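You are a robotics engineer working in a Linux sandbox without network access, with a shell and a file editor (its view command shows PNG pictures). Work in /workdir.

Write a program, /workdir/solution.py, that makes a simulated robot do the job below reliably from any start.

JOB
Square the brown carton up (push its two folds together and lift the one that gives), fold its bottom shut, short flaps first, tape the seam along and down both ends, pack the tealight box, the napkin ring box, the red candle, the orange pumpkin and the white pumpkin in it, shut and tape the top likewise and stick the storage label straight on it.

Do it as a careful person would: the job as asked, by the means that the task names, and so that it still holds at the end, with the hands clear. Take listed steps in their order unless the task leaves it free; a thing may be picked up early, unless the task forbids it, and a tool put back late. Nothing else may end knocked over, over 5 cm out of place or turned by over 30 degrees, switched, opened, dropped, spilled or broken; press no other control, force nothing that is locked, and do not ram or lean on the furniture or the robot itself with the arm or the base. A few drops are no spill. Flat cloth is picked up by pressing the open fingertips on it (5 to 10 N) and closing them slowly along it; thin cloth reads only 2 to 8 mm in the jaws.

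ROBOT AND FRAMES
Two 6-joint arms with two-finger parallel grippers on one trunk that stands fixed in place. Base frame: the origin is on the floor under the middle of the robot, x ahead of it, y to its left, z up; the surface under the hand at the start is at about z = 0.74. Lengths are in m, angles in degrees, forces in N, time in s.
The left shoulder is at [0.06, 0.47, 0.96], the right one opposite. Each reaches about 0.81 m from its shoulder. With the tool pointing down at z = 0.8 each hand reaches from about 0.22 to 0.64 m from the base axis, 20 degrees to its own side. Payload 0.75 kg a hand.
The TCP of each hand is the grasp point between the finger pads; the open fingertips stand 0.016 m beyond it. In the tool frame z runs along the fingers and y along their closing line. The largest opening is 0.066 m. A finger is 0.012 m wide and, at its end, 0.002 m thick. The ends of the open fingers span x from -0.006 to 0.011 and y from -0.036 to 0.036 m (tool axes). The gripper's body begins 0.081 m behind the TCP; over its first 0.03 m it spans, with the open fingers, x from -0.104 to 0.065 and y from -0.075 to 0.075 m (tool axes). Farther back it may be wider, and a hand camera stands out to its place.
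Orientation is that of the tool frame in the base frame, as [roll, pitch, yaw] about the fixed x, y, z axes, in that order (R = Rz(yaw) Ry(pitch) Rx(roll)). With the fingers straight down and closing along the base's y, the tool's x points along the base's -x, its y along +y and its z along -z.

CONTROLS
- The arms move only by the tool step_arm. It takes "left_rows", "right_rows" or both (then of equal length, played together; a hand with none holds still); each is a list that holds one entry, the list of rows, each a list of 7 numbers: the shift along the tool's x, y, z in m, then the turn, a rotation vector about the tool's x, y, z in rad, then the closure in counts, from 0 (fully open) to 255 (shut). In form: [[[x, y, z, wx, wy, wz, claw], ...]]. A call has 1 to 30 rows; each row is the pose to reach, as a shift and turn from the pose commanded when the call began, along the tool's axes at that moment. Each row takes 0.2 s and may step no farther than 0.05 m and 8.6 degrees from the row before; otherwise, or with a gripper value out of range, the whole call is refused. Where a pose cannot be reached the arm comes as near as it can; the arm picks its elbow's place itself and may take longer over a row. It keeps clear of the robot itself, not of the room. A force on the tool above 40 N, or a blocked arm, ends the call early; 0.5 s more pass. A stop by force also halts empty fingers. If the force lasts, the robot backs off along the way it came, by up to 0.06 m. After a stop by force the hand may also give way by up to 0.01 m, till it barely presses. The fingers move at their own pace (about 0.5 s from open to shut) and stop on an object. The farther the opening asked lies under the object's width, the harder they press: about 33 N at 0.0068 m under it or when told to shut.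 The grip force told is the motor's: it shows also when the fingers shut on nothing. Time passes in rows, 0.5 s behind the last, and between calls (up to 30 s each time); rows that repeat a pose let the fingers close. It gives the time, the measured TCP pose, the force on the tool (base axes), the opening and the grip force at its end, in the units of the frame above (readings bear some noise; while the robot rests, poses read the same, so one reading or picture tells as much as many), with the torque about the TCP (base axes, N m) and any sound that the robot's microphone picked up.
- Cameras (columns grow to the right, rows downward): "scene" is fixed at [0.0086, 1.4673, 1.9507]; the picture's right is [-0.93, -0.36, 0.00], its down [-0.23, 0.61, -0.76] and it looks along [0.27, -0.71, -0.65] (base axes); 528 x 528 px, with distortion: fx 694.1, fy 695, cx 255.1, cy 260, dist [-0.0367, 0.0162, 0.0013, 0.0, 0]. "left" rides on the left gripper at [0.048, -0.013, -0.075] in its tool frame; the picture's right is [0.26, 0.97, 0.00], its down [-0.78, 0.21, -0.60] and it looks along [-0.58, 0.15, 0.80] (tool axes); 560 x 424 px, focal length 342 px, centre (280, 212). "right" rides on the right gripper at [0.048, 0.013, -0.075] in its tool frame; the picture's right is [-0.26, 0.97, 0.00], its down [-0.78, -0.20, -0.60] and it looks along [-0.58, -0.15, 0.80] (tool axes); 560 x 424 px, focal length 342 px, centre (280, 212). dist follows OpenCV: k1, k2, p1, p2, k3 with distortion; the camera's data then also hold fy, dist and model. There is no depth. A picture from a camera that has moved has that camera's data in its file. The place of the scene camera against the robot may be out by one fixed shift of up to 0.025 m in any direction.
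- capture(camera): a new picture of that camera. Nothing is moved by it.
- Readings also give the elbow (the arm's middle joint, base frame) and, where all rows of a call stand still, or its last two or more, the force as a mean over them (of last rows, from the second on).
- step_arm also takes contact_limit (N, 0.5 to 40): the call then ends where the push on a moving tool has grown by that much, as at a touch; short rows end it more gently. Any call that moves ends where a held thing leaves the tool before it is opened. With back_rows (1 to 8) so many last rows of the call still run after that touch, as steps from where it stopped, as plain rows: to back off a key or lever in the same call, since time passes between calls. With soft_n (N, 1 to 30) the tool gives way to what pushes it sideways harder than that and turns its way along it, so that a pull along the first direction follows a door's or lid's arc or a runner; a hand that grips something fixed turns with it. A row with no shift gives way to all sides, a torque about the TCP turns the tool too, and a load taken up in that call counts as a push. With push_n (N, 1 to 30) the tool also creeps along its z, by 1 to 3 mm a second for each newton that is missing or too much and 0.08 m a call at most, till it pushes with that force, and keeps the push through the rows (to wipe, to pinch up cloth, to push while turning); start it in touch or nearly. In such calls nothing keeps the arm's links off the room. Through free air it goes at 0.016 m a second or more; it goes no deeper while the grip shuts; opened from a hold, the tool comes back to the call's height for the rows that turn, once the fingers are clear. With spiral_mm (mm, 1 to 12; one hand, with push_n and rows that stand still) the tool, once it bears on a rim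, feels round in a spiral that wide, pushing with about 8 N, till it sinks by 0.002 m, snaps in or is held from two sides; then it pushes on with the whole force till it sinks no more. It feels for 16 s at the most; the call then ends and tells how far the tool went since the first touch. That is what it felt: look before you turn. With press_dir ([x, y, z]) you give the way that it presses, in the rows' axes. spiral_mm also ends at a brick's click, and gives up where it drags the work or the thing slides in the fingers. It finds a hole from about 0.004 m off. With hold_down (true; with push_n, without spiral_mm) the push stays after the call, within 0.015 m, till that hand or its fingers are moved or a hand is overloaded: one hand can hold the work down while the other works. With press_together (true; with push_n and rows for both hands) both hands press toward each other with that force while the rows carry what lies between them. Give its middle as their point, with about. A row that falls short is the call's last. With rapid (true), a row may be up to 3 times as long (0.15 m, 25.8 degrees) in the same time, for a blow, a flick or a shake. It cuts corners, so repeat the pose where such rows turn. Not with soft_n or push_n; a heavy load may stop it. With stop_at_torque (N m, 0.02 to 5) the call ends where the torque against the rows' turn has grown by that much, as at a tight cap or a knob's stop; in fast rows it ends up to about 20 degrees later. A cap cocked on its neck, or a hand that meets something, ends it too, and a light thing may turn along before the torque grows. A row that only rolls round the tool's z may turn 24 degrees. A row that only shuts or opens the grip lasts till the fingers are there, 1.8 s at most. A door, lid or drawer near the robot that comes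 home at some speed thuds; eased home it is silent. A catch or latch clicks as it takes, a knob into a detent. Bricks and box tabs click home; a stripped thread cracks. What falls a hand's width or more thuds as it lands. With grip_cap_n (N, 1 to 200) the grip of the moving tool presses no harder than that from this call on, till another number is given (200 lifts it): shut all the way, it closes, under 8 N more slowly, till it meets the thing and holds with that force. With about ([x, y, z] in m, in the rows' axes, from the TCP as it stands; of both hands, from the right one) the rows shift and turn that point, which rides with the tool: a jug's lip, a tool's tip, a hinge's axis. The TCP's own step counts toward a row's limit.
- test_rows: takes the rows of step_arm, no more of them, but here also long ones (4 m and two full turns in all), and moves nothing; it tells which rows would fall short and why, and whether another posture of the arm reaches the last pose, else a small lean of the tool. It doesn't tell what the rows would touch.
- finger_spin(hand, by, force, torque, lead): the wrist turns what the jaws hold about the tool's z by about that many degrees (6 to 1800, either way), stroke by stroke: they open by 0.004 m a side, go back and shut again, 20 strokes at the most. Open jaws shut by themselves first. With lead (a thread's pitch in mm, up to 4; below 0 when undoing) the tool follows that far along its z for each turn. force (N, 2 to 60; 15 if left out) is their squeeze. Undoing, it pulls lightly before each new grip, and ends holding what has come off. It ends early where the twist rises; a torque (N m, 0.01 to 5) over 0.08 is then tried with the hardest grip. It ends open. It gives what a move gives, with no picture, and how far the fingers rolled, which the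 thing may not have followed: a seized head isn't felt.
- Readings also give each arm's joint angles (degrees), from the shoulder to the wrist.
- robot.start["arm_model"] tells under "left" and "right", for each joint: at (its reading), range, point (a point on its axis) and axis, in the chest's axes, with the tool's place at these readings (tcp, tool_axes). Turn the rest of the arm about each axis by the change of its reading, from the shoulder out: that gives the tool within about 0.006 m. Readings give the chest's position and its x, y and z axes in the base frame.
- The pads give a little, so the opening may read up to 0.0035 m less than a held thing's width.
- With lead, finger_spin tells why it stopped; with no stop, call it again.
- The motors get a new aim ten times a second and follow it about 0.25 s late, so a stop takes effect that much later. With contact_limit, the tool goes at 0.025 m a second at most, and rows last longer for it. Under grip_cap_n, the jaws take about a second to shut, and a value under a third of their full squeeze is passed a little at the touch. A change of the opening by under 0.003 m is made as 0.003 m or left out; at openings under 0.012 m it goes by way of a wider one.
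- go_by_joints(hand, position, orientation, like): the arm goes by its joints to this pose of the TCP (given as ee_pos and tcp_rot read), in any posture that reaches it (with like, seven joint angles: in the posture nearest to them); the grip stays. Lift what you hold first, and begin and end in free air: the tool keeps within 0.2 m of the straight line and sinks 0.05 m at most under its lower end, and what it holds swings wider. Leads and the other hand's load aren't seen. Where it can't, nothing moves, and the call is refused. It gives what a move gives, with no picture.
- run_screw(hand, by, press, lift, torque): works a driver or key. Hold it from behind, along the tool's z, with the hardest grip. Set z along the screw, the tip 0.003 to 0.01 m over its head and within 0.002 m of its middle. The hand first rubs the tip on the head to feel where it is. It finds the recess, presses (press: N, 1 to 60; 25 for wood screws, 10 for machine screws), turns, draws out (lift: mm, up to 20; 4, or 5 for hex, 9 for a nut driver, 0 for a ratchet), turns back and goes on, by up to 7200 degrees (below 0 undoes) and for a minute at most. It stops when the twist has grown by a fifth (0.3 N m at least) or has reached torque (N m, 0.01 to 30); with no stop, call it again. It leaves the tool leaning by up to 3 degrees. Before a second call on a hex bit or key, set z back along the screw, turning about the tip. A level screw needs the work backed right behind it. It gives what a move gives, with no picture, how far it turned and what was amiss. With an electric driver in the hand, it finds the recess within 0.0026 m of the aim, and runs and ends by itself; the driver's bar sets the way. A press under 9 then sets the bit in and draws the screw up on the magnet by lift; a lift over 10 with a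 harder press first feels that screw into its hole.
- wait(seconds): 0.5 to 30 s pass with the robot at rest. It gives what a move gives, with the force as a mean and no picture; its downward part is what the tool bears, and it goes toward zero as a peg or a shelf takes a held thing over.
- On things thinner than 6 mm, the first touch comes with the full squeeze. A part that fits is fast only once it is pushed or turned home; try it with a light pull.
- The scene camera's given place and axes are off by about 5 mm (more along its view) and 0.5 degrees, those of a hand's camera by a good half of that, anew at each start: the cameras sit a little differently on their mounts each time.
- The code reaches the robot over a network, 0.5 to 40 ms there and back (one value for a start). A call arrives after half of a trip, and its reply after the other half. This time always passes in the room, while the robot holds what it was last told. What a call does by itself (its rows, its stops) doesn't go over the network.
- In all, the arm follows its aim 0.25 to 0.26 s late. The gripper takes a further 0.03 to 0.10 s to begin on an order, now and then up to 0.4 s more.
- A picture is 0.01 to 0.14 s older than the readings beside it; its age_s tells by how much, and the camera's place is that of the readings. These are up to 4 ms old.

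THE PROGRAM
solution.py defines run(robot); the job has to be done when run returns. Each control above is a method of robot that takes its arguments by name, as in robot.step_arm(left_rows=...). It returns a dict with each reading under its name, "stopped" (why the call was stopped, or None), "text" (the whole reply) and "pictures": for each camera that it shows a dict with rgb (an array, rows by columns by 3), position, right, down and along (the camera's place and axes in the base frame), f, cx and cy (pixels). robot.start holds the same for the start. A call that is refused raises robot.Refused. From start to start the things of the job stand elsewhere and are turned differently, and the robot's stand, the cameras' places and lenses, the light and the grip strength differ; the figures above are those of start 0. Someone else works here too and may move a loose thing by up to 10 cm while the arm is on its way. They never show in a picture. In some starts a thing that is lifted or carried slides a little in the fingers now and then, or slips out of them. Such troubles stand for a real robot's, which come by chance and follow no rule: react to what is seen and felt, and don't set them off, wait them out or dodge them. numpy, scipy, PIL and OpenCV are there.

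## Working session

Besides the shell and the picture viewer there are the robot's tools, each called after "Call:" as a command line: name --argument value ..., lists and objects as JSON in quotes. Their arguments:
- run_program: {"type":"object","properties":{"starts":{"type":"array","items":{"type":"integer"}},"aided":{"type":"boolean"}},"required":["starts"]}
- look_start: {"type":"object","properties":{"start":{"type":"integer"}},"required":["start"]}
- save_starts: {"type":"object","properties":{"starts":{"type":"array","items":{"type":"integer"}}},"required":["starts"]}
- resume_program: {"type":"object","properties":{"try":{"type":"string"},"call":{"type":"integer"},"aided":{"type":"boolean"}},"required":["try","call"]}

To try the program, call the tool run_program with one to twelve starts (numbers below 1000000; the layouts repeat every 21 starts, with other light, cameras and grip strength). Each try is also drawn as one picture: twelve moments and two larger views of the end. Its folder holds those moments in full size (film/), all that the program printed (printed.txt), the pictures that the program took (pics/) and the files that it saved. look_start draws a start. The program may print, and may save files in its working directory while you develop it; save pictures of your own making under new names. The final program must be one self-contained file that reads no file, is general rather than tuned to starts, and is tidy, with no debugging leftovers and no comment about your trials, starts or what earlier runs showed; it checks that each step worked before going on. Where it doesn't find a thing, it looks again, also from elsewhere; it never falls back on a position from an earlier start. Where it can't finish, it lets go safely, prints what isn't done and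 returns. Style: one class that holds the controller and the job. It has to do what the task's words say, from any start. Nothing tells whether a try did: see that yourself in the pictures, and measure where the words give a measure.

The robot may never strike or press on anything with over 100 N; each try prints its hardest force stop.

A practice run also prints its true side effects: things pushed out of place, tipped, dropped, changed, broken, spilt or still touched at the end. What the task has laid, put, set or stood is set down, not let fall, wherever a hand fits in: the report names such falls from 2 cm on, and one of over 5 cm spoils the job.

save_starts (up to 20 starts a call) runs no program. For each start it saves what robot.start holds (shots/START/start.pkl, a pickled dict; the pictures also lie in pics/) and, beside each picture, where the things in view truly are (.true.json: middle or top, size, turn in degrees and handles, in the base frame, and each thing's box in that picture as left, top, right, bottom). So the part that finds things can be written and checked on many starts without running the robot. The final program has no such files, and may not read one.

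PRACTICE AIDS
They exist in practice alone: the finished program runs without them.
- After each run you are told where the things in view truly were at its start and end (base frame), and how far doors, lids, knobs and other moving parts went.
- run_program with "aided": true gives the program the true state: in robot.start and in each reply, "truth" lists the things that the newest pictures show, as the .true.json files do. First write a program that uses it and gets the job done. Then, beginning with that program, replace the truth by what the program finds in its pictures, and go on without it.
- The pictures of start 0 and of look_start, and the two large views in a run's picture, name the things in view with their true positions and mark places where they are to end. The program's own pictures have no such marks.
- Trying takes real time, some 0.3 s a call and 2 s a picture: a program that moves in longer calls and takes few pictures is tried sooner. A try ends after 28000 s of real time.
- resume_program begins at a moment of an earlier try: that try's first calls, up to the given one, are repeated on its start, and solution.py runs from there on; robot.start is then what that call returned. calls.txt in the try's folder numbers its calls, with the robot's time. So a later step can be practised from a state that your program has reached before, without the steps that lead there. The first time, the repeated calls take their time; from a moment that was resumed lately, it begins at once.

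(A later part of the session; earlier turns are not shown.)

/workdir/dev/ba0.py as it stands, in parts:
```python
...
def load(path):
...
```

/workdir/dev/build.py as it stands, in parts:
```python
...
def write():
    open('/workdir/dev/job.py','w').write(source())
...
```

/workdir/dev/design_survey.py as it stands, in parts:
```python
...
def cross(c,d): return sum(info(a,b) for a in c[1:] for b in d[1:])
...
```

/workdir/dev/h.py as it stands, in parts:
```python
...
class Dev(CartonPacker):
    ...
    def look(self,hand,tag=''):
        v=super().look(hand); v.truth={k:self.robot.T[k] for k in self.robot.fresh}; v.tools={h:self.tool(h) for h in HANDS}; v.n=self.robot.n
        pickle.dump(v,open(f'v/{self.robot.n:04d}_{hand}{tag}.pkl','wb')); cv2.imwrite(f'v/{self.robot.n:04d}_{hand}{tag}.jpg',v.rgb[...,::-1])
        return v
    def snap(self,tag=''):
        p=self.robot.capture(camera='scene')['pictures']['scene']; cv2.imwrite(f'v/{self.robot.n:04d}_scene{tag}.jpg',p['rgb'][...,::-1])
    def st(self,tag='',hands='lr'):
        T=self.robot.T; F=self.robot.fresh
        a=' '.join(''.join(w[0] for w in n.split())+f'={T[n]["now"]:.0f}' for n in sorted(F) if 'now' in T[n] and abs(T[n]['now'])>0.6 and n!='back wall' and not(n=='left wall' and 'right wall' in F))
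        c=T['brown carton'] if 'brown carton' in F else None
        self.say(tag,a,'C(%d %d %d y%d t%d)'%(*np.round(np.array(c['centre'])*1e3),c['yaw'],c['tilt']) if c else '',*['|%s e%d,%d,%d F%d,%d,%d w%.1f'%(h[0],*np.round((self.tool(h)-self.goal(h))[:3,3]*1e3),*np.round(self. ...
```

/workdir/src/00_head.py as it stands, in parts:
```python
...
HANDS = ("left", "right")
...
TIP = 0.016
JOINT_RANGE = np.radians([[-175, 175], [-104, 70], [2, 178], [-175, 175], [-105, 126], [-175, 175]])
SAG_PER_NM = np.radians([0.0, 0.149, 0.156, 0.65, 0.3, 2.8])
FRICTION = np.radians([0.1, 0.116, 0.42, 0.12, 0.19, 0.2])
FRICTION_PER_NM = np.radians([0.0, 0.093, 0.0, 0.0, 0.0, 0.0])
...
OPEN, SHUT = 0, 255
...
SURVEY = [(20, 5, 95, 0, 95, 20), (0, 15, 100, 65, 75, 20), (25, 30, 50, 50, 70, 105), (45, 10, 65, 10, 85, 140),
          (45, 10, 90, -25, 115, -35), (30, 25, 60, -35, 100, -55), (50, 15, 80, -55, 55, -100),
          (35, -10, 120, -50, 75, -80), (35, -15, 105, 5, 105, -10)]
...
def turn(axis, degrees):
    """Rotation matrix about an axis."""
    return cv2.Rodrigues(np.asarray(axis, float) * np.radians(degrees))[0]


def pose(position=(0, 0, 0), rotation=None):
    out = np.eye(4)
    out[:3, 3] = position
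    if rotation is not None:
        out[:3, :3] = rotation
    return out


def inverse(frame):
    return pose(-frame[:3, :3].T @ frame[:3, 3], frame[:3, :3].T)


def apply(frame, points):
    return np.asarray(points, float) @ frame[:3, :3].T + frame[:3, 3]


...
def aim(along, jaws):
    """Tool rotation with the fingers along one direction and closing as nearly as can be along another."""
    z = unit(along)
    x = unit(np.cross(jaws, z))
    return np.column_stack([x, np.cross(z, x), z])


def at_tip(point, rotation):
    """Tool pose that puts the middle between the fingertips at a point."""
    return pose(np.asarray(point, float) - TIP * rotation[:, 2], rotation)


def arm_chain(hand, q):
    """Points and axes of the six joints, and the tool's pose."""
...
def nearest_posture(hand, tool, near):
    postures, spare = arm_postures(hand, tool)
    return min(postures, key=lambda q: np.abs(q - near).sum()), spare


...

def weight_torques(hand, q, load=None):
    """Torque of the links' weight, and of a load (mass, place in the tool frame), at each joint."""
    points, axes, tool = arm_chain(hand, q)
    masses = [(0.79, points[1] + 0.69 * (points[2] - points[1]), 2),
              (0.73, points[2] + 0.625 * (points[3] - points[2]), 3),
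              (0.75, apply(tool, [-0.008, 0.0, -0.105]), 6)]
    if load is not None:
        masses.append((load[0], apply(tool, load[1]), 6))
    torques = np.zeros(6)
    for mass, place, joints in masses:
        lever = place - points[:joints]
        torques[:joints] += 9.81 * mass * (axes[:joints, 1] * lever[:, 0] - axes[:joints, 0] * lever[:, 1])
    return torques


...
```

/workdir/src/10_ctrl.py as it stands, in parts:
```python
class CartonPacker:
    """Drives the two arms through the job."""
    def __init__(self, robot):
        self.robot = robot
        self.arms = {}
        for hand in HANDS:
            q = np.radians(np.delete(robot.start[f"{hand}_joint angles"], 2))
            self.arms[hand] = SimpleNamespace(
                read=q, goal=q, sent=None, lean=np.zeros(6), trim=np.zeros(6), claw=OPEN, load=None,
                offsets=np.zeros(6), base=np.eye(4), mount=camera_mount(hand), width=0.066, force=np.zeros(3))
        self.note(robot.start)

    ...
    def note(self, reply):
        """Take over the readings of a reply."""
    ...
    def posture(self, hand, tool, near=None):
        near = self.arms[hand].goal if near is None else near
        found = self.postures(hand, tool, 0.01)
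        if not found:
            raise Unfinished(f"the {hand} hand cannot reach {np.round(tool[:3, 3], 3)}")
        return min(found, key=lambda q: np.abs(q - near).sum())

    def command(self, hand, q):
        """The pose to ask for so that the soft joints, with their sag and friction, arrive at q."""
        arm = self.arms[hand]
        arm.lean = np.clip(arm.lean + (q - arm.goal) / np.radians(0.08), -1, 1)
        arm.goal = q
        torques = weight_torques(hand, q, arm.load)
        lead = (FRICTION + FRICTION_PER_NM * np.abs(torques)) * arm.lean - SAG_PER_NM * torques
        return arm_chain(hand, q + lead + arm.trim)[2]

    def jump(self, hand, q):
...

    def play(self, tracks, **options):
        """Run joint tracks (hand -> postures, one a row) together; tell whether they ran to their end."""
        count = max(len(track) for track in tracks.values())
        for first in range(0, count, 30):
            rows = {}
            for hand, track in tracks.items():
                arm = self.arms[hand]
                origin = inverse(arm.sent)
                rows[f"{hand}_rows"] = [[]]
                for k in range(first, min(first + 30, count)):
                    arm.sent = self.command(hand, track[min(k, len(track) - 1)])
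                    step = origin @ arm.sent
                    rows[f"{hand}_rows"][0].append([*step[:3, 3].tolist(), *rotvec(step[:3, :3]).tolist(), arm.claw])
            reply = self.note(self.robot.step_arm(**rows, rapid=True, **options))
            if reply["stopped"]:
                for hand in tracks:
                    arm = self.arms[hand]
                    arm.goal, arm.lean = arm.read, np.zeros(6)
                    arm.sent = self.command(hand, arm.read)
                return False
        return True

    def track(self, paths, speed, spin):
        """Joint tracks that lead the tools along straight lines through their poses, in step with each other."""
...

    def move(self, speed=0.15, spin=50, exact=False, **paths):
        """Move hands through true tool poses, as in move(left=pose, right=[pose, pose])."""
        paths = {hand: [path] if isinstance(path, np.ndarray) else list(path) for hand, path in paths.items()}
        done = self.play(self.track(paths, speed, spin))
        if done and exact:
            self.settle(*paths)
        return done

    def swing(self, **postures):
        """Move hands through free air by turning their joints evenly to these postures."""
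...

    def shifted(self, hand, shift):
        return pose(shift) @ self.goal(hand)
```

```bash
cd /workdir && cat src/20_calib.py src/30_see.py dev/h.py dev/build.py dev/mont.py
```

```text
    # ---------------------------------------------------------------- cameras and calibration

    def look(self, hand):
        """A picture from a hand's camera, with the camera's true pose."""
        shot = self.robot.capture(camera=hand)["pictures"][hand]
        arm = self.arms[hand]
        told = pose(shot["position"], aim(shot["along"], shot["down"])) @ inverse(camera_mount(hand))
        q = nearest_posture(hand, told, arm.read)[0]
        view = SimpleNamespace(hand=hand, q=q if np.abs(q - arm.read).max() < 0.03 else arm.read,
                               rgb=np.asarray(shot["rgb"], np.uint8), f=shot["f"],
                               centre=np.array([shot["cx"], shot["cy"]]) - 0.5)
        view.frame = self.tool_at(hand, view.q) @ arm.mount
        view.clear = self.past_fingers(view, arm.width)
        return view

    @staticmethod
    def past_fingers(view, width):
        """The part of a hand's picture that its own fingers leave free."""
        hidden = np.zeros(view.rgb.shape[:2], np.uint8)
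        for outline in ([(0, 262), (162, 156), (182, 188), (135, 424), (0, 424)],
                        [(378, 100), (560, 110), (560, 424), (520, 424), (378, 140)]):
            cv2.fillPoly(hidden, [np.array(outline)], 1)
        return (hidden if view.hand == "right" else hidden[:, ::-1]) == 0

    @staticmethod
    def tie_points(views):
        """Pairs of rays to the same spot from two views: (first view, second view, first ray, second ray)."""
        sift = cv2.SIFT_create(1500, contrastThreshold=0.012, enable_precise_upscale=True)
        spots = []
        for view in views:
            grey = cv2.cvtColor((255 * (view.rgb / 255) ** 0.6).astype(np.uint8), cv2.COLOR_RGB2GRAY)
            keys, marks = sift.detectAndCompute(grey, view.clear.astype(np.uint8))
            spots.append(None if len(keys) < 20 else
                         (sight(view, [key.pt for key in keys]), np.sqrt(marks / marks.sum(1, keepdims=True))))
        ties = []
        for i, j in itertools.combinations(range(len(views)), 2):
            base = views[j].frame[:3, 3] - views[i].frame[:3, 3]
            if spots[i] is None or spots[j] is None or np.linalg.norm(base) < 0.04:
                continue
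            unlike = np.sqrt(np.maximum(2 - 2 * spots[i][1] @ spots[j][1].T, 0))
            best, two = unlike.argmin(1), np.partition(unlike, 1, axis=1)
            sure = (two[:, 0] < 0.8 * two[:, 1]) & (unlike.argmin(0)[best] == np.arange(len(best)))
            a, b = spots[i][0][sure], spots[j][0][best[sure]]
            near = np.abs(np.cross(a @ views[i].frame[:3, :3].T, b @ views[j].frame[:3, :3].T) @ unit(base)) < 0.17
            a, b = a[near], b[near]
            if len(a) < 12:
                continue
            agree = cv2.findEssentialMat(a[:, :2] / a[:, 2:], b[:, :2] / b[:, 2:], np.eye(3),
                                         cv2.RANSAC, 0.999, 1.0 / views[i].f)[1]
            if agree is not None and agree.sum() >= 12:
                ties += [(i, j, a[k], b[k]) for k in np.flatnonzero(agree)]
        return [np.array(column) for column in zip(*ties)]

    def set_calibration(self, values):
        for hand, v in zip(HANDS, values.reshape(2, -1)):
            arm = self.arms[hand]
            arm.offsets = v[:6]
            arm.mount = pose(v[6:9]) @ camera_mount(hand) @ small_motion(np.zeros(3), v[9:12])
            arm.base = pose(SHOULDER[hand]) @ small_motion(v[12:15], [v[15], v[16], 0]) @ pose(-SHOULDER[hand])

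    def calibrate(self, views):
        """Fit joint offsets and camera mounts so that all views agree on the spots that they share."""
        ties = self.tie_points(views)
        if not ties or len(ties[0]) < 300:
            return False
        first, second, ray_a, ray_b = ties
        spread = np.tile(np.r_[np.radians([0.7, 0.4, 0.4, 3, 3, 3]), [0.002] * 3, np.radians([0.25] * 3),
                               [0.003] * 3, np.radians([0.2] * 2)], 2)

        def misses(values):
            self.set_calibration(values)
            frames = np.array([self.tool_at(v.hand, v.q) @ self.arms[v.hand].mount for v in views])
            a = np.einsum("nij,nj->ni", frames[first, :3, :3], ray_a)
            b = np.einsum("nij,nj->ni", frames[second, :3, :3], ray_b)
            base = unit(frames[second, :3, 3] - frames[first, :3, 3])
            scale = np.sqrt(2 - (a * base).sum(1) ** 2 - (b * base).sum(1) ** 2)
            return (np.cross(a, b) * base).sum(1) / scale * views[0].f

        x = np.zeros(len(spread))
        for step in range(16):
            miss = misses(x * spread)
            slope = np.column_stack([(misses((x + 1e-4 * e) * spread) - miss) / 1e-4 for e in np.eye(len(x))])
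            width = max(0.5, 25 * 0.6 ** step)
            weight = 0.5 / (1 + (miss / width) ** 2) ** 2 / width ** 2
            x -= np.linalg.solve(slope.T @ (slope * weight[:, None]) + np.eye(len(x)), slope.T @ (weight * miss) + x)
        miss = misses(x * spread)
        for view in views:
            view.frame = self.tool_at(view.hand, view.q) @ self.arms[view.hand].mount
        self.say("calibration", len(miss), np.median(np.abs(miss)), x.reshape(2, -1))
        return np.median(np.abs(miss)) < 0.5

    def survey(self):
        """Look over the table with both hands, in postures that bring out the errors of all joints."""
        views = []
        for hand in HANDS:
            self.jump(hand, np.radians(SURVEY[0]))
        for postures in zip(SURVEY, SURVEY[:1] + SURVEY[:0:-1]):
            self.swing(**{hand: np.radians(q) for hand, q in zip(HANDS, postures)})
            self.note(self.robot.wait(seconds=0.5))
            views += [self.look(hand) for hand in HANDS]
        if not self.calibrate(views):
            raise Unfinished("the arms could not be calibrated")
        return views

    # ---------------------------------------------------------------- finding things

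    @staticmethod
    def top_view(views, frame, half, step):
        """What the views show on a frame's xy plane, averaged: rows along y, columns along x."""
        xs, ys = np.meshgrid(np.arange(-half[0], half[0] + step / 2, step), np.arange(-half[1], half[1] + step / 2, step))
        points = apply(frame, np.stack([xs, ys, np.zeros_like(xs)], -1))
        total, weights = 0, 1e-9
        for view in views:
            pixels, depth = project(view, points)
            pixels = np.clip(pixels, -9, 2000).astype(np.float32)
            inside = np.minimum(cv2.distanceTransform(np.pad(view.clear, 1).astype(np.uint8), cv2.DIST_L2, 3), 30)
            rays = points - view.frame[:3, 3]
            sharpness = np.abs(rays @ frame[:3, 2]) / np.linalg.norm(rays, axis=-1) ** 2
            weight = (cv2.remap(inside[1:-1, 1:-1], pixels, None, cv2.INTER_LINEAR) * (depth > 0) * sharpness ** 4)[..., None]
            colour = np.log(view.rgb.astype(np.float32) + 6)
            total = total + weight * cv2.remap(colour, pixels, None, cv2.INTER_LINEAR, borderMode=cv2.BORDER_REPLICATE)
            weights = weights + weight
        return (total / weights).astype(np.float32), points

    def find_flat_carton(self, views):
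        """Frame of the lower long wall, found by the two slots between the upper flaps."""
        picture, points = self.top_view(views, pose([0.45, 0.0, TABLE + 0.013]), (0.36, 0.4), 0.001)
        grey = picture.mean(-1)
        dark = np.minimum(cv2.morphologyEx(cv2.GaussianBlur(grey, (0, 0), 0.8), cv2.MORPH_BLACKHAT, np.ones((11, 1))), 0.5)
        best = (-np.inf, None)
        for yaw in np.arange(-35, 35, 0.5):
            xs, ys = np.meshgrid(np.arange(-150, 151), np.arange(-150, 151))
            local = np.stack([xs, ys, 0 * xs], -1) @ turn(Z, yaw)
            along, across = np.abs(local[..., 0]), np.abs(local[..., 1])
            shape = np.clip(2.5 - across, 0, 1) * ((along < 150) * (2.0 * ((along > 55) & (along < 137)) - 1))
            score = cv2.filter2D(dark, -1, shape.astype(np.float32))
            row, column = np.unravel_index(score.argmax(), score.shape)
            if score.max() > best[0]:
                best = (score.max(), pose([*points[row, column, :2], TABLE], turn(Z, yaw)) @ pose([0, 0.05, 0]))
        self.say("flat carton", best[0], best[1][:2, 3], np.degrees(rotvec(best[1][:3, :3]))[2])
        return best[1]

import sys, os, pickle, time
sys.path.insert(0,'/workdir/dev')
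from job import *
np.set_printoptions(precision=4,suppress=True,linewidth=200)
class Proxy:
    def __init__(s,r): s.r=r; s.n=0; s.start=r.start; s.Refused=r.Refused; s.T={}; s.fresh=set(); s.up(r.start)
    def up(s,x):
        s.fresh=set()
        for t in x.get('truth',[]) or []:
            n=t['name'].replace('brown carton ',''); s.T[n]=t; s.fresh.add(n)
    def __getattr__(s,k):
        f=getattr(s.r,k)
        def g(**a):
            x=f(**a); s.n+=1; s.up(x)
            extra=[l for l in x['text'].split('\n') if not l.startswith(('time:','left_','right_','chest','taken','stops so far','stopped in')) and 'joints allow' not in l]
            if x.get('stopped') or extra: print(f'[{s.n}] !! {k}',x.get('stopped'),extra)
            return x
        return g
class Dev(CartonPacker):
    def __init__(self,robot,state=None):
        if state is None: super().__init__(Proxy(robot))
        else:
            d=pickle.load(open(state if state[0]=='/' else '/workdir/runs/'+state+'.pkl','rb')); n=d.pop('_n'); T=d.pop('_T')
            self.__dict__.update(d); self.robot=Proxy(robot); self.robot.n=n; self.robot.T={**T,**self.robot.T}
            if 'time' in robot.start: print('resumed',n,self.reply['time'],robot.start['time'])
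        os.makedirs('v',exist_ok=True)
    def say(self,*a): print(f'[{self.robot.n} {self.reply["time"]:.0f}s]',*[round(float(x),4) if isinstance(x,(float,np.floating)) else x for x in a],flush=True)
    def mark(self,name):
        self.note(self.robot.wait(seconds=0.5))
        d={k:v for k,v in self.__dict__.items() if k!='robot'}; d['_n']=self.robot.n; d['_T']=self.robot.T
        pickle.dump(d,open(name+'.pkl','wb')); self.say('MARK',name)
    def look(self,hand,tag=''):
        v=super().look(hand); v.truth={k:self.robot.T[k] for k in self.robot.fresh}; v.tools={h:self.tool(h) for h in HANDS}; v.n=self.robot.n
        pickle.dump(v,open(f'v/{self.robot.n:04d}_{hand}{tag}.pkl','wb')); cv2.imwrite(f'v/{self.robot.n:04d}_{hand}{tag}.jpg',v.rgb[...,::-1])
        return v
    def snap(self,tag=''):
        p=self.robot.capture(camera='scene')['pictures']['scene']; cv2.imwrite(f'v/{self.robot.n:04d}_scene{tag}.jpg',p['rgb'][...,::-1])
    def st(self,tag='',hands='lr'):
        T=self.robot.T; F=self.robot.fresh
        a=' '.join(''.join(w[0] for w in n.split())+f'={T[n]["now"]:.0f}' for n in sorted(F) if 'now' in T[n] and abs(T[n]['now'])>0.6 and n!='back wall' and not(n=='left wall' and 'right wall' in F))
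        c=T['brown carton'] if 'brown carton' in F else None
        self.say(tag,a,'C(%d %d %d y%d t%d)'%(*np.round(np.array(c['centre'])*1e3),c['yaw'],c['tilt']) if c else '',*['|%s e%d,%d,%d F%d,%d,%d w%.1f'%(h[0],*np.round((self.tool(h)-self.goal(h))[:3,3]*1e3),*np.round(self.arms[h].force),self.arms[h].width*1e3) for h in HANDS if h[0] in hands])
import glob
def source():
    return ''.join(open(f).read() for f in sorted(glob.glob('/workdir/src/*.py')))
def write():
    open('/workdir/dev/job.py','w').write(source())
if __name__=='__main__': write()
#!/usr/bin/env python3
"""mont.py [-c cols] [-s scale] [-g gamma] files... -> /tmp/a.png"""
import sys, argparse
from PIL import Image, ImageDraw
ap=argparse.ArgumentParser(); ap.add_argument('-c',type=int,default=3); ap.add_argument('-s',type=float,default=1); ap.add_argument('-g',type=float,default=0.7); ap.add_argument('-o',default='/tmp/a.png'); ap.add_argument('-b',default=None); ap.add_argument('f',nargs='+')
a=ap.parse_args()
ims=[Image.open(f).convert('RGB') for f in a.f]
if a.b: ims=[i.crop(tuple(map(int,a.b.split(',')))) for i in ims]
ims=[i.resize((int(i.width*a.s),int(i.height*a.s)),Image.LANCZOS).point(lambda v:min(255,int(255*(v/255)**a.g))) for i in ims]
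w=max(i.width for i in ims); h=max(i.height for i in ims); c=min(a.c,len(ims))
W=Image.new('RGB',(w*c,h*((len(ims)+c-1)//c)))
d=ImageDraw.Draw(W)
for k,i in enumerate(ims):
    W.paste(i,((k%c)*w,(k//c)*h)); p=a.f[k].split('/'); d.text(((k%c)*w+3,(k//c)*h+2),(p[-3][4:]+' ' if len(p)>2 else '')+p[-1][:-4],fill=(0,255,255))
W.save(a.o)
```

```bash
cd /workdir && ls runs/009_start5 runs/009_start5/film runs/008_start5/v runs/007_start5/v; cat runs/008_start5/printed.txt | head -60; cat runs/007_start5/printed.txt | head -40; python3 -c "
import json
d=json.load(open('shots/5/pics/000_scene.true.json'))
for t in (d if isinstance(d,list) else d.get('things',d)): print(t)
"
```

```text
runs/007_start5/v:
0046_scene.jpg
0047_right.jpg
0047_right.pkl
0051_scene.jpg
0052_right.jpg
0052_right.pkl
0055_scene.jpg
0056_right.jpg
0056_right.pkl
0063_scene.jpg

runs/008_start5/v:
0057_scene.jpg
0058_right.jpg
0058_right.pkl
0065_scene.jpg

runs/009_start5:
calls.txt
film
film.png
pics
printed.txt
solution.py
up.pkl
v

runs/009_start5/film:
00_34s.png
01_53s.png
02_59s.png
03_73s.png
04_79s.png
05_91s.png
06_96s.png
07_107s.png
08_113s.png
09_126s.png
10_134s.png
11_138s.png
resumed 39 48.0 48.0
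[43 54s]  rw=2 C(450 -15 742 y-90 t0) |l e0,0,-1 F-4,4,3 w65.9 |r e0,-1,0 F-1,0,1 w65.9
[44 56s]  rw=2 C(450 -12 742 y-90 t0) |l e1,2,-1 F-5,7,2 w65.9 |r e4,-7,-1 F-6,-5,5 w65.9
[45 57s]  rw=2 C(450 -11 747 y-89 t2) |l e3,3,-1 F-5,7,3 w65.9 |r e5,-9,-3 F1,-1,-4 w65.9
[46 58s] 1 rw=2 C(450 -11 747 y-89 t2) |l e5,5,-1 F-6,8,3 w65.9 |r e6,-12,-3 F-3,-4,2 w65.9
[47 58s] 2 rw=2 C(451 -10 747 y-89 t2) |l e6,8,-1 F-5,9,2 w65.9 |r e9,-15,-2 F-4,-7,2 w65.9
[48 59s] 3 rw=2 C(452 -9 747 y-89 t2) |l e9,10,-1 F-6,10,6 w65.9 |r e11,-19,-2 F-4,-8,2 w65.9
[49 60s] 4 rw=2 C(452 -9 747 y-89 t2) |l e10,13,-1 F-5,12,4 w65.9 |r e12,-22,-2 F-4,-10,1 w65.9
[50 61s] 5 rw=2 C(453 -8 747 y-89 t2) |l e13,15,-1 F-6,12,6 w65.9 |r e13,-25,-3 F-5,-10,1 w65.9
[51 61s] 6 rw=2 C(454 -7 747 y-89 t2) |l e15,18,-1 F-6,14,7 w65.9 |r e15,-28,-3 F-5,-12,2 w65.9
[52 62s] 7 rw=2 C(455 -7 747 y-88 t2) |l e16,21,-1 F-5,15,6 w65.9 |r e17,-32,-4 F-5,-14,3 w65.9
[53 63s] 8 rw=2 C(456 -6 747 y-88 t2) |l e19,24,-1 F-7,17,8 w65.9 |r e18,-35,-3 F-5,-14,1 w65.9
[54 66s] 45 rw=2 C(447 -3 781 y-88 t19) |l e8,6,-1 F7,-3,-2 w65.9 |r e5,-7,-2 F1,-1,-4 w65.9
[55 68s] 60 rw=2 C(442 0 794 y-89 t26) |l e6,4,-1 F7,-4,-2 w65.9 |r e2,-3,-1 F1,1,-4 w65.9
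[56 69s] 70 rw=2 C(441 3 801 y-90 t30) |l e5,3,-1 F6,-4,-4 w65.9 |r e3,-4,-1 F-4,-4,0 w65.9
[59 70s] MARK up
[60 71s] 60 rw=2 C(440 -2 795 y-90 t26) |l e3,1,-1 F6,-4,-3 w65.9 |r e4,0,-2 F6,2,-3 w65.9
[61 73s] 50 rw=2 C(440 -6 787 y-90 t22) |l e2,0,-1 F7,-3,-2 w65.9 |r e3,0,-1 F0,1,1 w65.9
[62 74s] 40 rw=2 C(440 -9 779 y-90 t18) |l e2,0,-1 F5,-4,-3 w65.9 |r e2,-2,0 F1,0,2 w65.9
[63 75s] 30 rw=2 C(440 -11 770 y-90 t14) |l e2,0,-1 F6,-4,-3 w65.9 |r e1,-2,-1 F0,0,2 w65.9
[64 76s] 20 rw=2 C(440 -13 761 y-90 t9) |l e2,0,-1 F6,-5,-2 w65.9 |r e1,-2,-1 F0,-1,2 w65.9
[66 82s]  rw=2 C(440 -13 761 y-90 t9) |l e2,0,-1 F4,-5,-3 w65.9 |r e2,-2,-1 F0,-1,2 w65.9
[67 88s]  rw=2 C(440 -13 761 y-90 t9) |l e2,0,-1 F6,-4,-4 w65.9 |r e2,-2,-1 F0,-1,1 w65.9
resumed 39 48.0 48.0
[42 53s]  rw=2 C(450 -15 742 y-90 t0) |l e1,-1,-1 F-4,4,2 w65.9 |r e0,1,0 F-4,-1,3 w65.9
[43 55s]  rw=2 C(451 -10 742 y-90 t0) |l e1,1,-1 F-5,6,2 w65.9 |r e5,-5,-1 F-5,-4,2 w65.9
[44 56s] 6 rw=2 C(450 -10 746 y-90 t2) |l e2,2,-1 F-6,7,2 w65.9 |r e3,-6,-3 F4,-1,-4 w65.9
[45 57s] 12 rw=2 C(451 -9 750 y-90 t4) |l e2,2,-1 F-6,7,4 w65.9 |r e4,-7,-3 F0,-4,-5 w65.9
[48 58s] 20 rw=2 C(452 -8 757 y-90 t7) |l e2,3,-1 F-6,7,3 w65.9 |r e7,-10,-1 F3,-4,-5 w65.9
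[49 60s] 30 rw=2 C(453 -6 766 y-90 t11) |l e3,4,-1 F-7,8,4 w65.9 |r e7,-11,-2 F-1,-6,-4 w65.9
[50 61s] 45 rw=2 C(453 -2 781 y-90 t19) |l e4,4,-1 F-4,6,2 w65.9 |r e4,-5,-2 F1,-2,-3 w65.9
[53 63s] 60 rw=2 C(453 2 793 y-90 t25) |l e3,4,-2 F-5,4,2 w65.9 |r e4,-3,-2 F1,0,-4 w65.9
[54 64s] 70 rw=2 C(452 5 801 y-90 t30) |l e2,3,-2 F-4,5,1 w65.9 |r e2,-1,-1 F-4,-3,0 w65.9
[57 65s] MARK up
[58 67s] 60 rw=2 C(451 0 794 y-90 t26) |l e1,1,-1 F-4,4,2 w65.9 |r e2,0,-1 F6,2,-2 w65.9
[59 68s] 50 rw=2 C(451 -4 787 y-90 t22) |l e0,0,-1 F-5,4,1 w65.9 |r e1,-1,-1 F1,0,2 w65.9
[60 70s] 40 rw=2 C(451 -7 779 y-90 t18) |l e0,0,-1 F-5,4,2 w65.9 |r e1,0,-1 F1,0,2 w65.9
[61 71s] 30 rw=2 C(451 -9 770 y-90 t14) |l e0,0,-1 F-4,4,2 w65.9 |r e1,1,0 F-1,0,2 w65.9
[62 72s] 20 rw=2 C(451 -11 761 y-90 t9) |l e0,0,-1 F-4,4,2 w65.9 |r e2,1,-1 F0,0,2 w65.9
[64 78s]  rw=2 C(451 -11 761 y-90 t9) |l e0,0,-1 F-4,3,2 w65.9 |r e2,1,-1 F0,0,1 w65.9
[65 83s]  rw=2 C(451 -10 761 y-90 t9) |l e0,0,-1 F-3,3,1 w65.9 |r e2,1,-1 F0,1,2 w65.9
{'name': 'brown carton', 'centre': [0.45, -0.015, 0.742], 'size': [0.24, 0.111, 0.004], 'yaw': -90.0, 'tilt': 0, 'foot_top_z': [0.74, 0.743]}
{'name': 'tealight box', 'centre': [0.5, 0.196, 0.758], 'size': [0.082, 0.042, 0.036], 'yaw': 86.0, 'tilt': 0, 'foot_top_z': [0.74, 0.776], 'box': [207, 225, 229, 256]}
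{'name': 'brown carton inside', 'top': [0.4, -0.015, 0.828], 'size': [0.228, 0.158], 'yaw': -90.0}
{'name': 'napkin ring box', 'centre': [0.525, 0.389, 0.76], 'size': [0.09, 0.045, 0.04], 'yaw': -142.0, 'tilt': 0, 'foot_top_z': [0.74, 0.78], 'box': [194, 187, 226, 216]}
{'name': 'red candle', 'centre': [0.638, 0.074, 0.761], 'size': [0.048, 0.048, 0.042], 'yaw': 150.0, 'tilt': 0, 'foot_top_z': [0.74, 0.782], 'box': [274, 245, 294, 269]}
{'name': 'orange pumpkin', 'centre': [0.412, 0.186, 0.762], 'size': [0.054, 0.054, 0.045], 'yaw': -51.0, 'tilt': 0, 'foot_top_z': [0.74, 0.785], 'box': [174, 239, 196, 259]}
{'name': 'white pumpkin', 'centre': [0.377, 0.388, 0.762], 'size': [0.054, 0.054, 0.045], 'yaw': 151.0, 'tilt': 0, 'foot_top_z': [0.74, 0.785]}
{'name': 'storage label', 'centre': [0.675, -0.44, 0.815], 'size': [0.076, 0.114, 0.0], 'yaw': -90.0, 'tilt': 0, 'foot_top_z': [0.814, 0.816], 'box': [374, 386, 461, 444]}
{'name': 'brown carton back bottom flap', 'centre': [0.351, -0.185, 0.752], 'handles': [[0.316, -0.224, 0.752]], 'moves': 'turns', 'axis': [0.0, -1.0, 0.0], 'pivot': [0.394, -0.185, 0.752], 'now': 0.0, 'shut_open': [90.0, 0.0], 'box': [160, 320, 228, 424]}
{'name': 'brown carton front bottom flap', 'centre': [0.351, -0.015, 0.742], 'handles': [[0.316, 0.024, 0.742]], 'moves': 'turns', 'axis': [0.0, 1.0, 0.0], 'pivot': [0.394, -0.015, 0.742], 'now': 0.0, 'shut_open': [90.0, 0.0], 'box': [150, 281, 199, 353]}
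{'name': 'brown carton right bottom flap', 'centre': [0.355, -0.22, 0.745], 'handles': [[0.32, -0.193, 0.744]], 'moves': 'turns', 'axis': [0.0, 1.0, -0.03], 'pivot': [0.398, -0.22, 0.745], 'now': -0.0, 'shut_open': [90.0, 0.0], 'box': [183, 412, 228, 426]}
{'name': 'brown carton left bottom flap', 'centre': [0.355, 0.02, 0.749], 'handles': [[0.32, -0.007, 0.75]], 'moves': 'turns', 'axis': [0.0, -1.0, 0.03], 'pivot': [0.398, 0.02, 0.749], 'now': 0.0, 'shut_open': [90.0, 0.0], 'box': [151, 273, 201, 328]}
{'name': 'brown carton back wall', 'centre': [0.45, -0.185, 0.752], 'moves': 'turns', 'axis': [-1.0, 0.0, 0.0], 'pivot': [0.45, -0.305, 0.75], 'now': 178.0, 'shut_open': [90.0, 0.0], 'box': [199, 308, 288, 413]}
{'name': 'brown carton left wall', 'centre': [0.45, 0.02, 0.749], 'moves': 'turns', 'axis': [-1.0, 0.0, 0.0], 'pivot': [0.45, -0.065, 0.75], 'now': 2.0, 'shut_open': [90.0, 0.0], 'box': [186, 264, 247, 318]}
{'name': 'brown carton right wall', 'centre': [0.45, -0.22, 0.745], 'moves': 'turns', 'axis': [-1.0, 0.0, 0.0], 'pivot': [0.45, -0.135, 0.743], 'now': 2.0, 'shut_open': [90.0, 0.0], 'box': [230, 398, 287, 414]}
{'name': 'brown carton back top flap', 'centre': [0.549, -0.185, 0.752], 'handles': [[0.584, -0.185, 0.752]], 'moves': 'turns', 'axis': [0.0, 1.0, 0.0], 'pivot': [0.506, -0.185, 0.752], 'now': 0.0, 'shut_open': [90.0, 0.0], 'box': [250, 301, 330, 395]}
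```

View /workdir/start0/pics/000_scene.png

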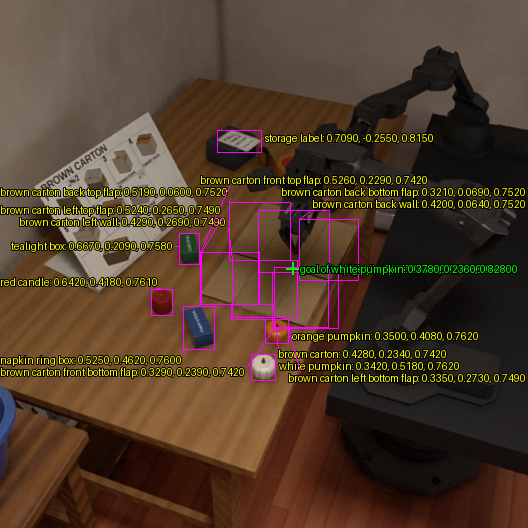

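```bash
cd /workdir && python3 - <<'E'
import re
p='src/10_ctrl.py'; s=open(p).read()
s=s.replace("""trim=np.zeros(6), claw=OPEN, load=None,
""","""trim=np.zeros(6), claw=OPEN, load=None,
                push=np.zeros(3), point=TIP * Z,
""")
s=s.replace("""        lead = (FRICTION + FRICTION_PER_NM * np.abs(torques)) * arm.lean - SAG_PER_NM * torques
        return""","""        lead = (FRICTION + FRICTION_PER_NM * np.abs(torques)) * arm.lean - SAG_PER_NM * torques
        lead += levers(hand, q, arm.point) @ arm.push / STIFFNESS
        return""")
s=s.replace("""    def play(self, tracks, **options):
        \"\"\"Run joint tracks (hand -> postures, one a row) together; tell whether they ran to their end.\"\"\"
        count = max(len(track) for track in tracks.values())
""","""    def play(self, tracks, pushes=None, **options):
        \"\"\"Run joint tracks (hand -> postures, one a row) together; tell whether they ran to their end.

        pushes gives the forces that hands are to exert by the last row, and from then on.
        \"\"\"
        count = max(len(track) for track in tracks.values())
        ramps = {hand: np.linspace(self.arms[hand].push, (pushes or {}).get(hand, self.arms[hand].push), count + 1)
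                 for hand in tracks}
""")
s=s.replace("""                    arm.sent = self.command(hand, track[min(k, len(track) - 1)])
""","""                    arm.push = ramps[hand][k + 1]
                    arm.sent = self.command(hand, track[min(k, len(track) - 1)])
""")
s=s.replace("""                    arm.goal, arm.lean = arm.read, np.zeros(6)
                    arm.sent = self.command(hand, arm.read)
""","""                    arm.goal, arm.lean, arm.push = arm.read, np.zeros(6), np.zeros(3)
                    arm.sent = arm_chain(hand, arm.read)[2]
""")
s=s.replace("""    def move(self, speed=0.15, spin=50, exact=False, **paths):""","""    def move(self, speed=0.15, spin=50, exact=False, pushes=None, **paths):""")
s=s.replace("""        done = self.play(self.track(paths, speed, spin))""","""        done = self.play(self.track(paths, speed, spin), pushes)""")
s=s.replace("""    def shifted(self, hand, shift):""","""    def press(self, rows=3, **forces):
        \"\"\"Change the forces that hands exert where they are, as in press(left=-5 * Z).\"\"\"
        return self.play({hand: [self.arms[hand].goal] * rows for hand in forces}, forces)

    def felt(self, hand):
        \"\"\"Force on a hand's working point, from how far its joints are pushed off their command.\"\"\"
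        arm = self.arms[hand]
        torques = weight_torques(hand, arm.read, arm.load)
        off = arm.read - nearest_posture(hand, arm.sent, arm.read)[0] - SAG_PER_NM * torques
        doubt = FRICTION + FRICTION_PER_NM * np.abs(torques)
        return np.linalg.lstsq(levers(hand, arm.read, arm.point) / (STIFFNESS * doubt)[:, None], off / doubt)[0]

    def shifted(self, hand, shift):""")
open(p,'w').write(s)
p='src/00_head.py'; s=open(p).read()
s=s.replace("SAG_PER_NM =","STIFFNESS = np.array([43.0, 265.0, 227.0, 78.0, 37.0, 10.4])\nSAG_PER_NM =")
s=s.replace('''def weight_torques(''','''def levers(hand, q, point):
    """How a point of the tool moves with each joint."""
    points, axes, tool = arm_chain(hand, q)
    return np.cross(axes, apply(tool, point) - points)


def weight_torques(''')
open(p,'w').write(s)
p='dev/h.py'; s=open(p).read()
s=s.replace("""            if 'time' in robot.start: print(""","""            fresh=CartonPacker(robot) if 'left_joint angles' in robot.start else None
            for h in HANDS:
                for k,v in fresh.arms[h].__dict__.items(): self.arms[h].__dict__.setdefault(k,v)
            for k,v in fresh.__dict__.items(): self.__dict__.setdefault(k,v)
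            if 'time' in robot.start: print(""")
s=s.replace("""    def mark(self,name):""","""    def note(self,reply):
        super().note(reply)
        with open('log.pk','ab') as f: pickle.dump({h:(self.robot.n,reply['time'],a.sent,a.read,a.goal,a.push,np.array(reply[h+'_force']),np.array(reply[h+'_moment']),a.width) for h,a in self.arms.items()},f)
        return reply
    def mark(self,name):""")
s=s.replace("""{T[n]["now"]:.0f}""","""{T[n]["now"]:.1f}""").replace("F%d,%d,%d w","F%.1f,%.1f,%.0f w").replace("*np.round(self.arms[h].force)","*self.felt(h)")
s+='''
def readlog(run):
    out=[]
    with open(f'/workdir/runs/{run}/log.pk','rb') as f:
        while True:
            try: out.append(pickle.load(f))
            except EOFError: return out
'''
open(p,'w').write(s)
E
python3 dev/build.py
cat > solution.py <<'E'
import sys; sys.path.insert(0,'/workdir/dev')
from h import *
def run(robot):
    J=Dev(robot,'005_start5/cal'); F=J.flat
    def go(**k): J.swing(**{h:J.posture(h,T,np.radians(SURVEY[0])) for h,T in k.items()})
    def lf(p,t): return F@at_tip(p,turn(X,-t)@aim(-Z,X))
    def rt(p,t): return F@at_tip(p,turn(X,t)@aim(-Z,-X))
    def tip(h): return apply(inverse(F)@J.tool(h),TIP*Z)
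    tl,tr=24,40
    go(left=lf([0,0.135,0.12],tl),right=rt([0,-0.305,0.12],tr))
    J.move(left=lf([0,0.134,0.015],tl),right=rt([0,-0.305,0.015],tr),exact=True)
    for z in (0.006,0.002,-0.002,-0.006):
        J.move(left=lf([0,0.134,z],tl),right=rt([0,-0.305,z],tr),speed=0.02); J.st(z); print(tip('left'),tip('right'))
    zl,zr=tip('left')[2],tip('right')[2]
    for dz in (0.002,0.004,0.0):
        J.move(left=lf([0,0.134,zl+0.002],tl),right=rt([0,-0.305,zr+dz],tr),speed=0.02,exact=True)
        J.move(left=lf([0,0.124,zl-0.002],tl),right=rt([0,-0.294,zr+dz],tr),speed=0.02)
        J.press(left=-4*Y,right=4*Y); J.st('4N'); print(tip('left'),tip('right'))
        J.move(right=rt([0,-0.294,zr+dz+0.018],tr),speed=0.03); J.st('lift')
        for f in (8,12,16,20,25):
            if not J.press(left=-f*Y,right=f*Y): break
            J.st(f); print(tip('left'),tip('right'))
            if J.robot.T['right wall']['now']>5 or tip('left')[1]<0.10: break
        J.look('right'); J.look('left')
        if J.robot.T['right wall']['now']>5 or tip('left')[1]<0.10: break
        J.press(left=0*Y,right=0*Y)
    J.snap()
    J.mark('up')
E
```

```text
(no output)
```

Call:
resume_program --try "005_start5" --call 39 --aided true

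```text
start 5: the program ran to its end; ended at 70 s after 21 calls; force stops 4, the hardest at 42 N; side effects: none; picture: runs/010_start5/film.png
truly, at the start (base frame, m): brown carton middle [0.45, -0.015, 0.742], turned -90.0 degrees; tealight box middle [0.5, 0.196, 0.758], turned 86.0 degrees; brown carton inside top [0.4, -0.015, 0.828], turned -90.0 degrees; napkin ring box middle [0.525, 0.389, 0.76], turned -142.0 degrees; red candle middle [0.638, 0.074, 0.761], turned 150.0 degrees; orange pumpkin middle [0.412, 0.186, 0.762], turned -51.0 degrees; white pumpkin middle [0.377, 0.388, 0.762], turned 151.0 degrees; storage label middle [0.675, -0.44, 0.815], turned -90.0 degrees; brown carton back bottom flap middle [0.351, -0.185, 0.752], turned to 0.0 degrees (shut 90.0, open 0.0); brown carton front bottom flap middle [0.351, -0.015, 0.742], turned to 0.0 degrees (shut 90.0, open 0.0); brown carton right bottom flap middle [0.355, -0.22, 0.745], turned to -0.0 degrees (shut 90.0, open 0.0); brown carton left bottom flap middle [0.355, 0.02, 0.749], turned to 0.0 degrees (shut 90.0, open 0.0); brown carton back wall middle [0.45, -0.185, 0.752], turned to 178.0 degrees (shut 90.0, open 0.0); brown carton left wall middle [0.45, 0.02, 0.749], turned to 2.0 degrees (shut 90.0, open 0.0); brown carton right wall middle [0.45, -0.22, 0.745], turned to 2.0 degrees (shut 90.0, open 0.0); brown carton back top flap middle [0.549, -0.185, 0.752], turned to 0.0 degrees (shut 90.0, open 0.0)
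truly, at the end (base frame, m): brown carton middle [0.45, -0.015, 0.742], turned -90.0 degrees; tealight box middle [0.5, 0.196, 0.758], turned 86.0 degrees; brown carton inside top [0.4, -0.015, 0.828], turned -90.0 degrees; napkin ring box middle [0.525, 0.389, 0.76], turned -142.0 degrees; red candle middle [0.638, 0.074, 0.761], turned 150.0 degrees; orange pumpkin middle [0.412, 0.186, 0.762], turned -51.0 degrees; white pumpkin middle [0.377, 0.388, 0.762], turned 151.0 degrees; storage label middle [0.675, -0.44, 0.815], turned -90.0 degrees; brown carton left wall middle [0.45, 0.02, 0.749], turned to 2.0 degrees (shut 90.0, open 0.0); brown carton right wall middle [0.45, -0.22, 0.745], turned to 2.0 degrees (shut 90.0, open 0.0); brown carton left bottom flap middle [0.355, 0.02, 0.749], turned to 0.0 degrees (shut 90.0, open 0.0); brown carton back wall middle [0.45, -0.185, 0.752], turned to 178.0 degrees (shut 90.0, open 0.0); brown carton right bottom flap middle [0.355, -0.22, 0.745], turned to -0.0 degrees (shut 90.0, open 0.0); brown carton front bottom flap middle [0.351, -0.015, 0.742], turned to 0.0 degrees (shut 90.0, open 0.0); brown carton left top flap middle [0.545, 0.02, 0.749], turned to 0.0 degrees (shut 90.0, open 0.0); brown carton back bottom flap middle [0.351, -0.185, 0.752], turned to 0.0 degrees (shut 90.0, open 0.0)
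truly, parts that move: brown carton back bottom flap turns from 90 (shut) to 0 (open) degrees: 0 at the start, 0 to 0 on the way, 0 at the end; brown carton front bottom flap turns from 90 (shut) to 0 (open) degrees: 0 at the start, 0 to 0 on the way, 0 at the end; brown carton right bottom flap turns from 90 (shut) to 0 (open) degrees: -0 at the start, -0 to -0 on the way, -0 at the end; brown carton left bottom flap turns from 90 (shut) to 0 (open) degrees: 0 at the start, 0 to 0 on the way, 0 at the end; brown carton back wall turns from 90 (shut) to 0 (open) degrees: 178 at the start, 178 to 178 on the way, 178 at the end; brown carton left wall turns from 90 (shut) to 0 (open) degrees: 2 at the start, 2 to 2 on the way, 2 at the end; brown carton right wall turns from 90 (shut) to 0 (open) degrees: 2 at the start, 2 to 2 on the way, 2 at the end; brown carton back top flap turns from 90 (shut) to 0 (open) degrees: 0 at the start, 0 to 0 on the way, 0 at the end
resumed 39 48.0 48.0
[45] !! step_arm stopped in row 3 (right hand): the force on the tool passed its limit at 40 N (the readings are from after the stop); the commanded pose is now the measured one []
[45 56s] 0.006 rw=2.0 C(450 -15 742 y-90 t0) |l e0,0,0 F-0.4,0.4,5 w65.9 |r e0,0,0 F0.9,0.3,2 w65.9
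[-0.0004  0.1337  0.0113] [ 0.0081 -0.3064  0.0199]
[46] !! step_arm stopped in row 5 (right hand): the force on the tool passed its limit at 40 N (the readings are from after the stop); the commanded pose is now the measured one []
[46 57s] 0.002 rw=2.0 C(450 -15 742 y-90 t0) |l e0,0,0 F-0.5,0.4,6 w65.9 |r e0,0,0 F0.9,0.4,2 w65.9
[0.0035 0.1306 0.0139] [ 0.0087 -0.306   0.0211]
[47] !! step_arm stopped in row 6 (right hand): the force on the tool passed its limit at 40 N (the readings are from after the stop); the commanded pose is now the measured one []
[47 59s] -0.002 rw=2.0 C(450 -15 742 y-90 t0) |l e0,0,0 F-0.5,0.4,6 w65.9 |r e0,0,0 F0.9,0.3,2 w65.9
[0.0054 0.1291 0.0143] [ 0.0149 -0.3076  0.0212]
[48] !! step_arm stopped in row 8 (right hand): the force on the tool passed its limit at 42 N (the readings are from after the stop); the commanded pose is now the measured one []
[48 61s] -0.006 rw=2.0 C(450 -15 742 y-90 t0) |l e0,0,0 F-0.5,0.5,6 w65.9 |r e0,0,0 F0.9,0.3,2 w65.9
[0.0058 0.1299 0.0087] [ 0.0151 -0.3075  0.0215]
[54 67s] 4N rw=2.0 C(450 -15 742 y-90 t0) |l e-9,-16,3 F-1.0,1.3,6 w65.9 |r e-4,16,1 F-0.1,-0.5,-0 w65.9
[-0.0094  0.1081  0.0096] [-0.0041 -0.2782  0.0249]
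[55 68s] lift rw=2.0 C(450 -15 742 y-90 t0) |l e-9,-16,3 F-0.8,1.1,5 w65.9 |r e-8,16,1 F1.9,0.5,2 w65.9
[56 69s] 8 rw=2.0 C(450 -15 742 y-90 t0) |l e-21,-31,4 F-0.1,0.4,-6 w65.9 |r e-16,30,2 F1.0,-0.0,-0 w65.9
[-0.0213  0.0933  0.0108] [-0.0168 -0.2641  0.0433]
[60 70s] MARK up
```

```bash
cd /workdir && ls runs/010_start5/film runs/010_start5/v && python3 dev/mont.py -c 2 runs/010_start5/film/04* runs/010_start5/film/07* runs/010_start5/v/*right.jpg runs/010_start5/v/*left.jpg
```

```text
runs/010_start5/film:
00_34s.png
01_48s.png
02_48s.png
03_53s.png
04_53s.png
05_59s.png
06_59s.png
07_65s.png
08_65s.png
09_69s.png
10_69s.png
11_70s.png

runs/010_start5/v:
0057_right.jpg
0057_right.pkl
0058_left.jpg
0058_left.pkl
0059_scene.jpg
```

View /tmp/a.png

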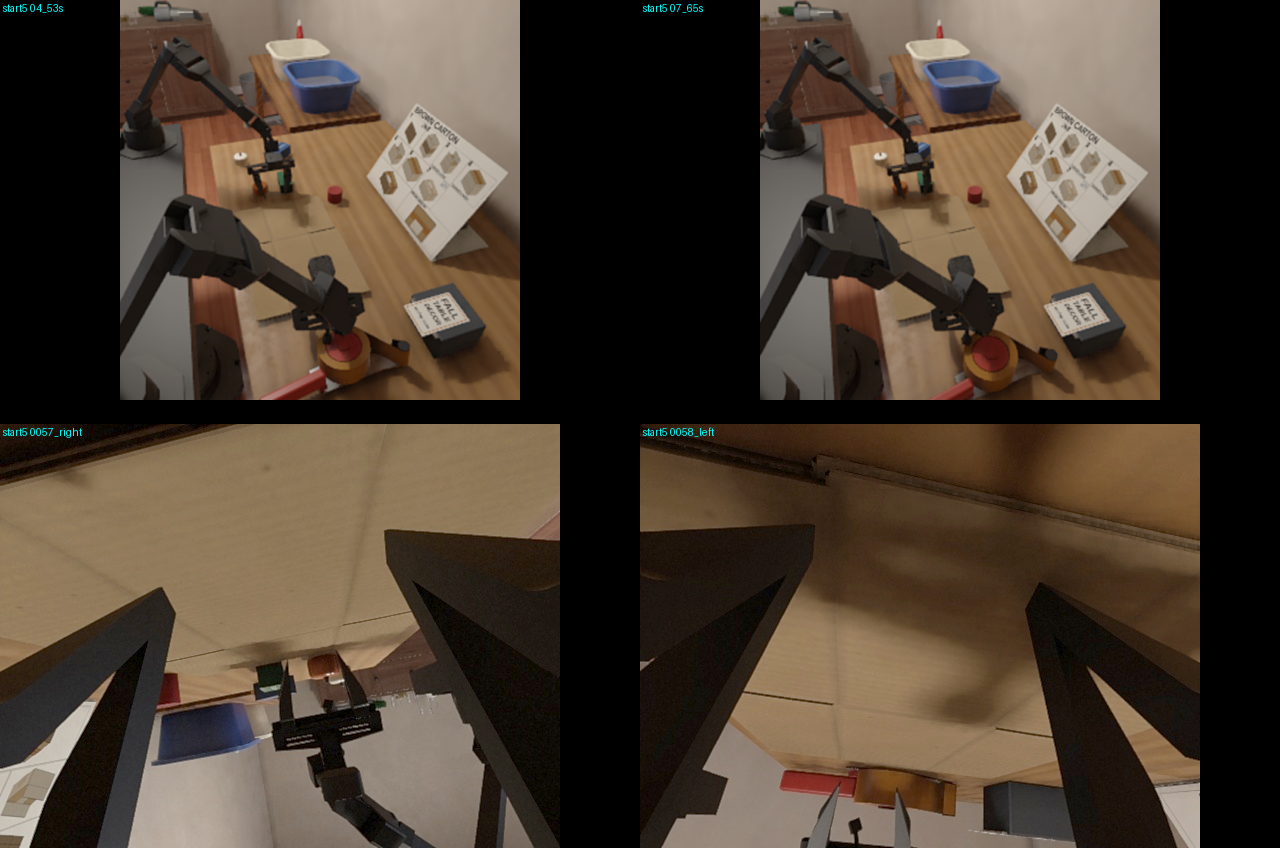

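```bash
cd /workdir && cat > solution.py <<'E'
import sys; sys.path.insert(0,'/workdir/dev')
from h import *
def run(robot):
    J=Dev(robot,'005_start5/cal'); F=J.flat
    def go(**k): J.swing(**{h:J.posture(h,T,np.radians(SURVEY[0])) for h,T in k.items()})
    def lf(p,t): return F@at_tip(p,turn(X,-t)@aim(-Z,X))
    P=J.arms['right'].point=np.array([0.002,-0.033,TIP])
    def rt(p,t):
        R=turn(X,t)@aim(-Z,Y); return F@pose(np.array(p)-R@P,R)
    def tip(h): return apply(inverse(F)@J.tool(h),J.arms[h].point)
    tl,tr=24,18
    go(left=lf([0,0.135,0.12],tl),right=rt([0,-0.305,0.12],tr))
    J.move(left=lf([0,0.134,0.015],tl),right=rt([0,-0.305,0.015],tr),exact=True)
    for z in (0.006,0.002,-0.002,-0.006):
        if not J.move(left=lf([0,0.134,z],tl),right=rt([0,-0.305,z],tr),speed=0.02): return
        J.st(z); print(tip('left'),tip('right'))
    zl,zr=tip('left')[2],tip('right')[2]
    for dz in (0.009,0.011,0.007):
        J.move(left=lf([0,0.134,zl+0.002],tl),right=rt([0,-0.305,zr+dz],tr),speed=0.02,exact=True)
        J.move(left=lf([0,0.124,zl-0.003],tl),right=rt([0,-0.290,zr+dz],tr),speed=0.02)
        J.press(left=-4*Y,right=4*Y); J.st('4N'); print(tip('left'),tip('right'))
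        J.move(right=rt([0,-0.290,zr+dz+0.018],tr),speed=0.03); J.st('lift')
        for f in (8,12,16,20,25):
            if not J.press(left=-f*Y,right=f*Y): break
            J.st(f); print(tip('left'),tip('right'))
            if J.robot.T['right wall']['now']>5 or tip('left')[1]<0.10: break
        J.look('right'); J.look('left')
        if J.robot.T['right wall']['now']>5 or tip('left')[1]<0.10: break
        J.press(left=0*Y,right=0*Y)
    J.snap()
    J.mark('up')
E
```

```text
(no output)
```

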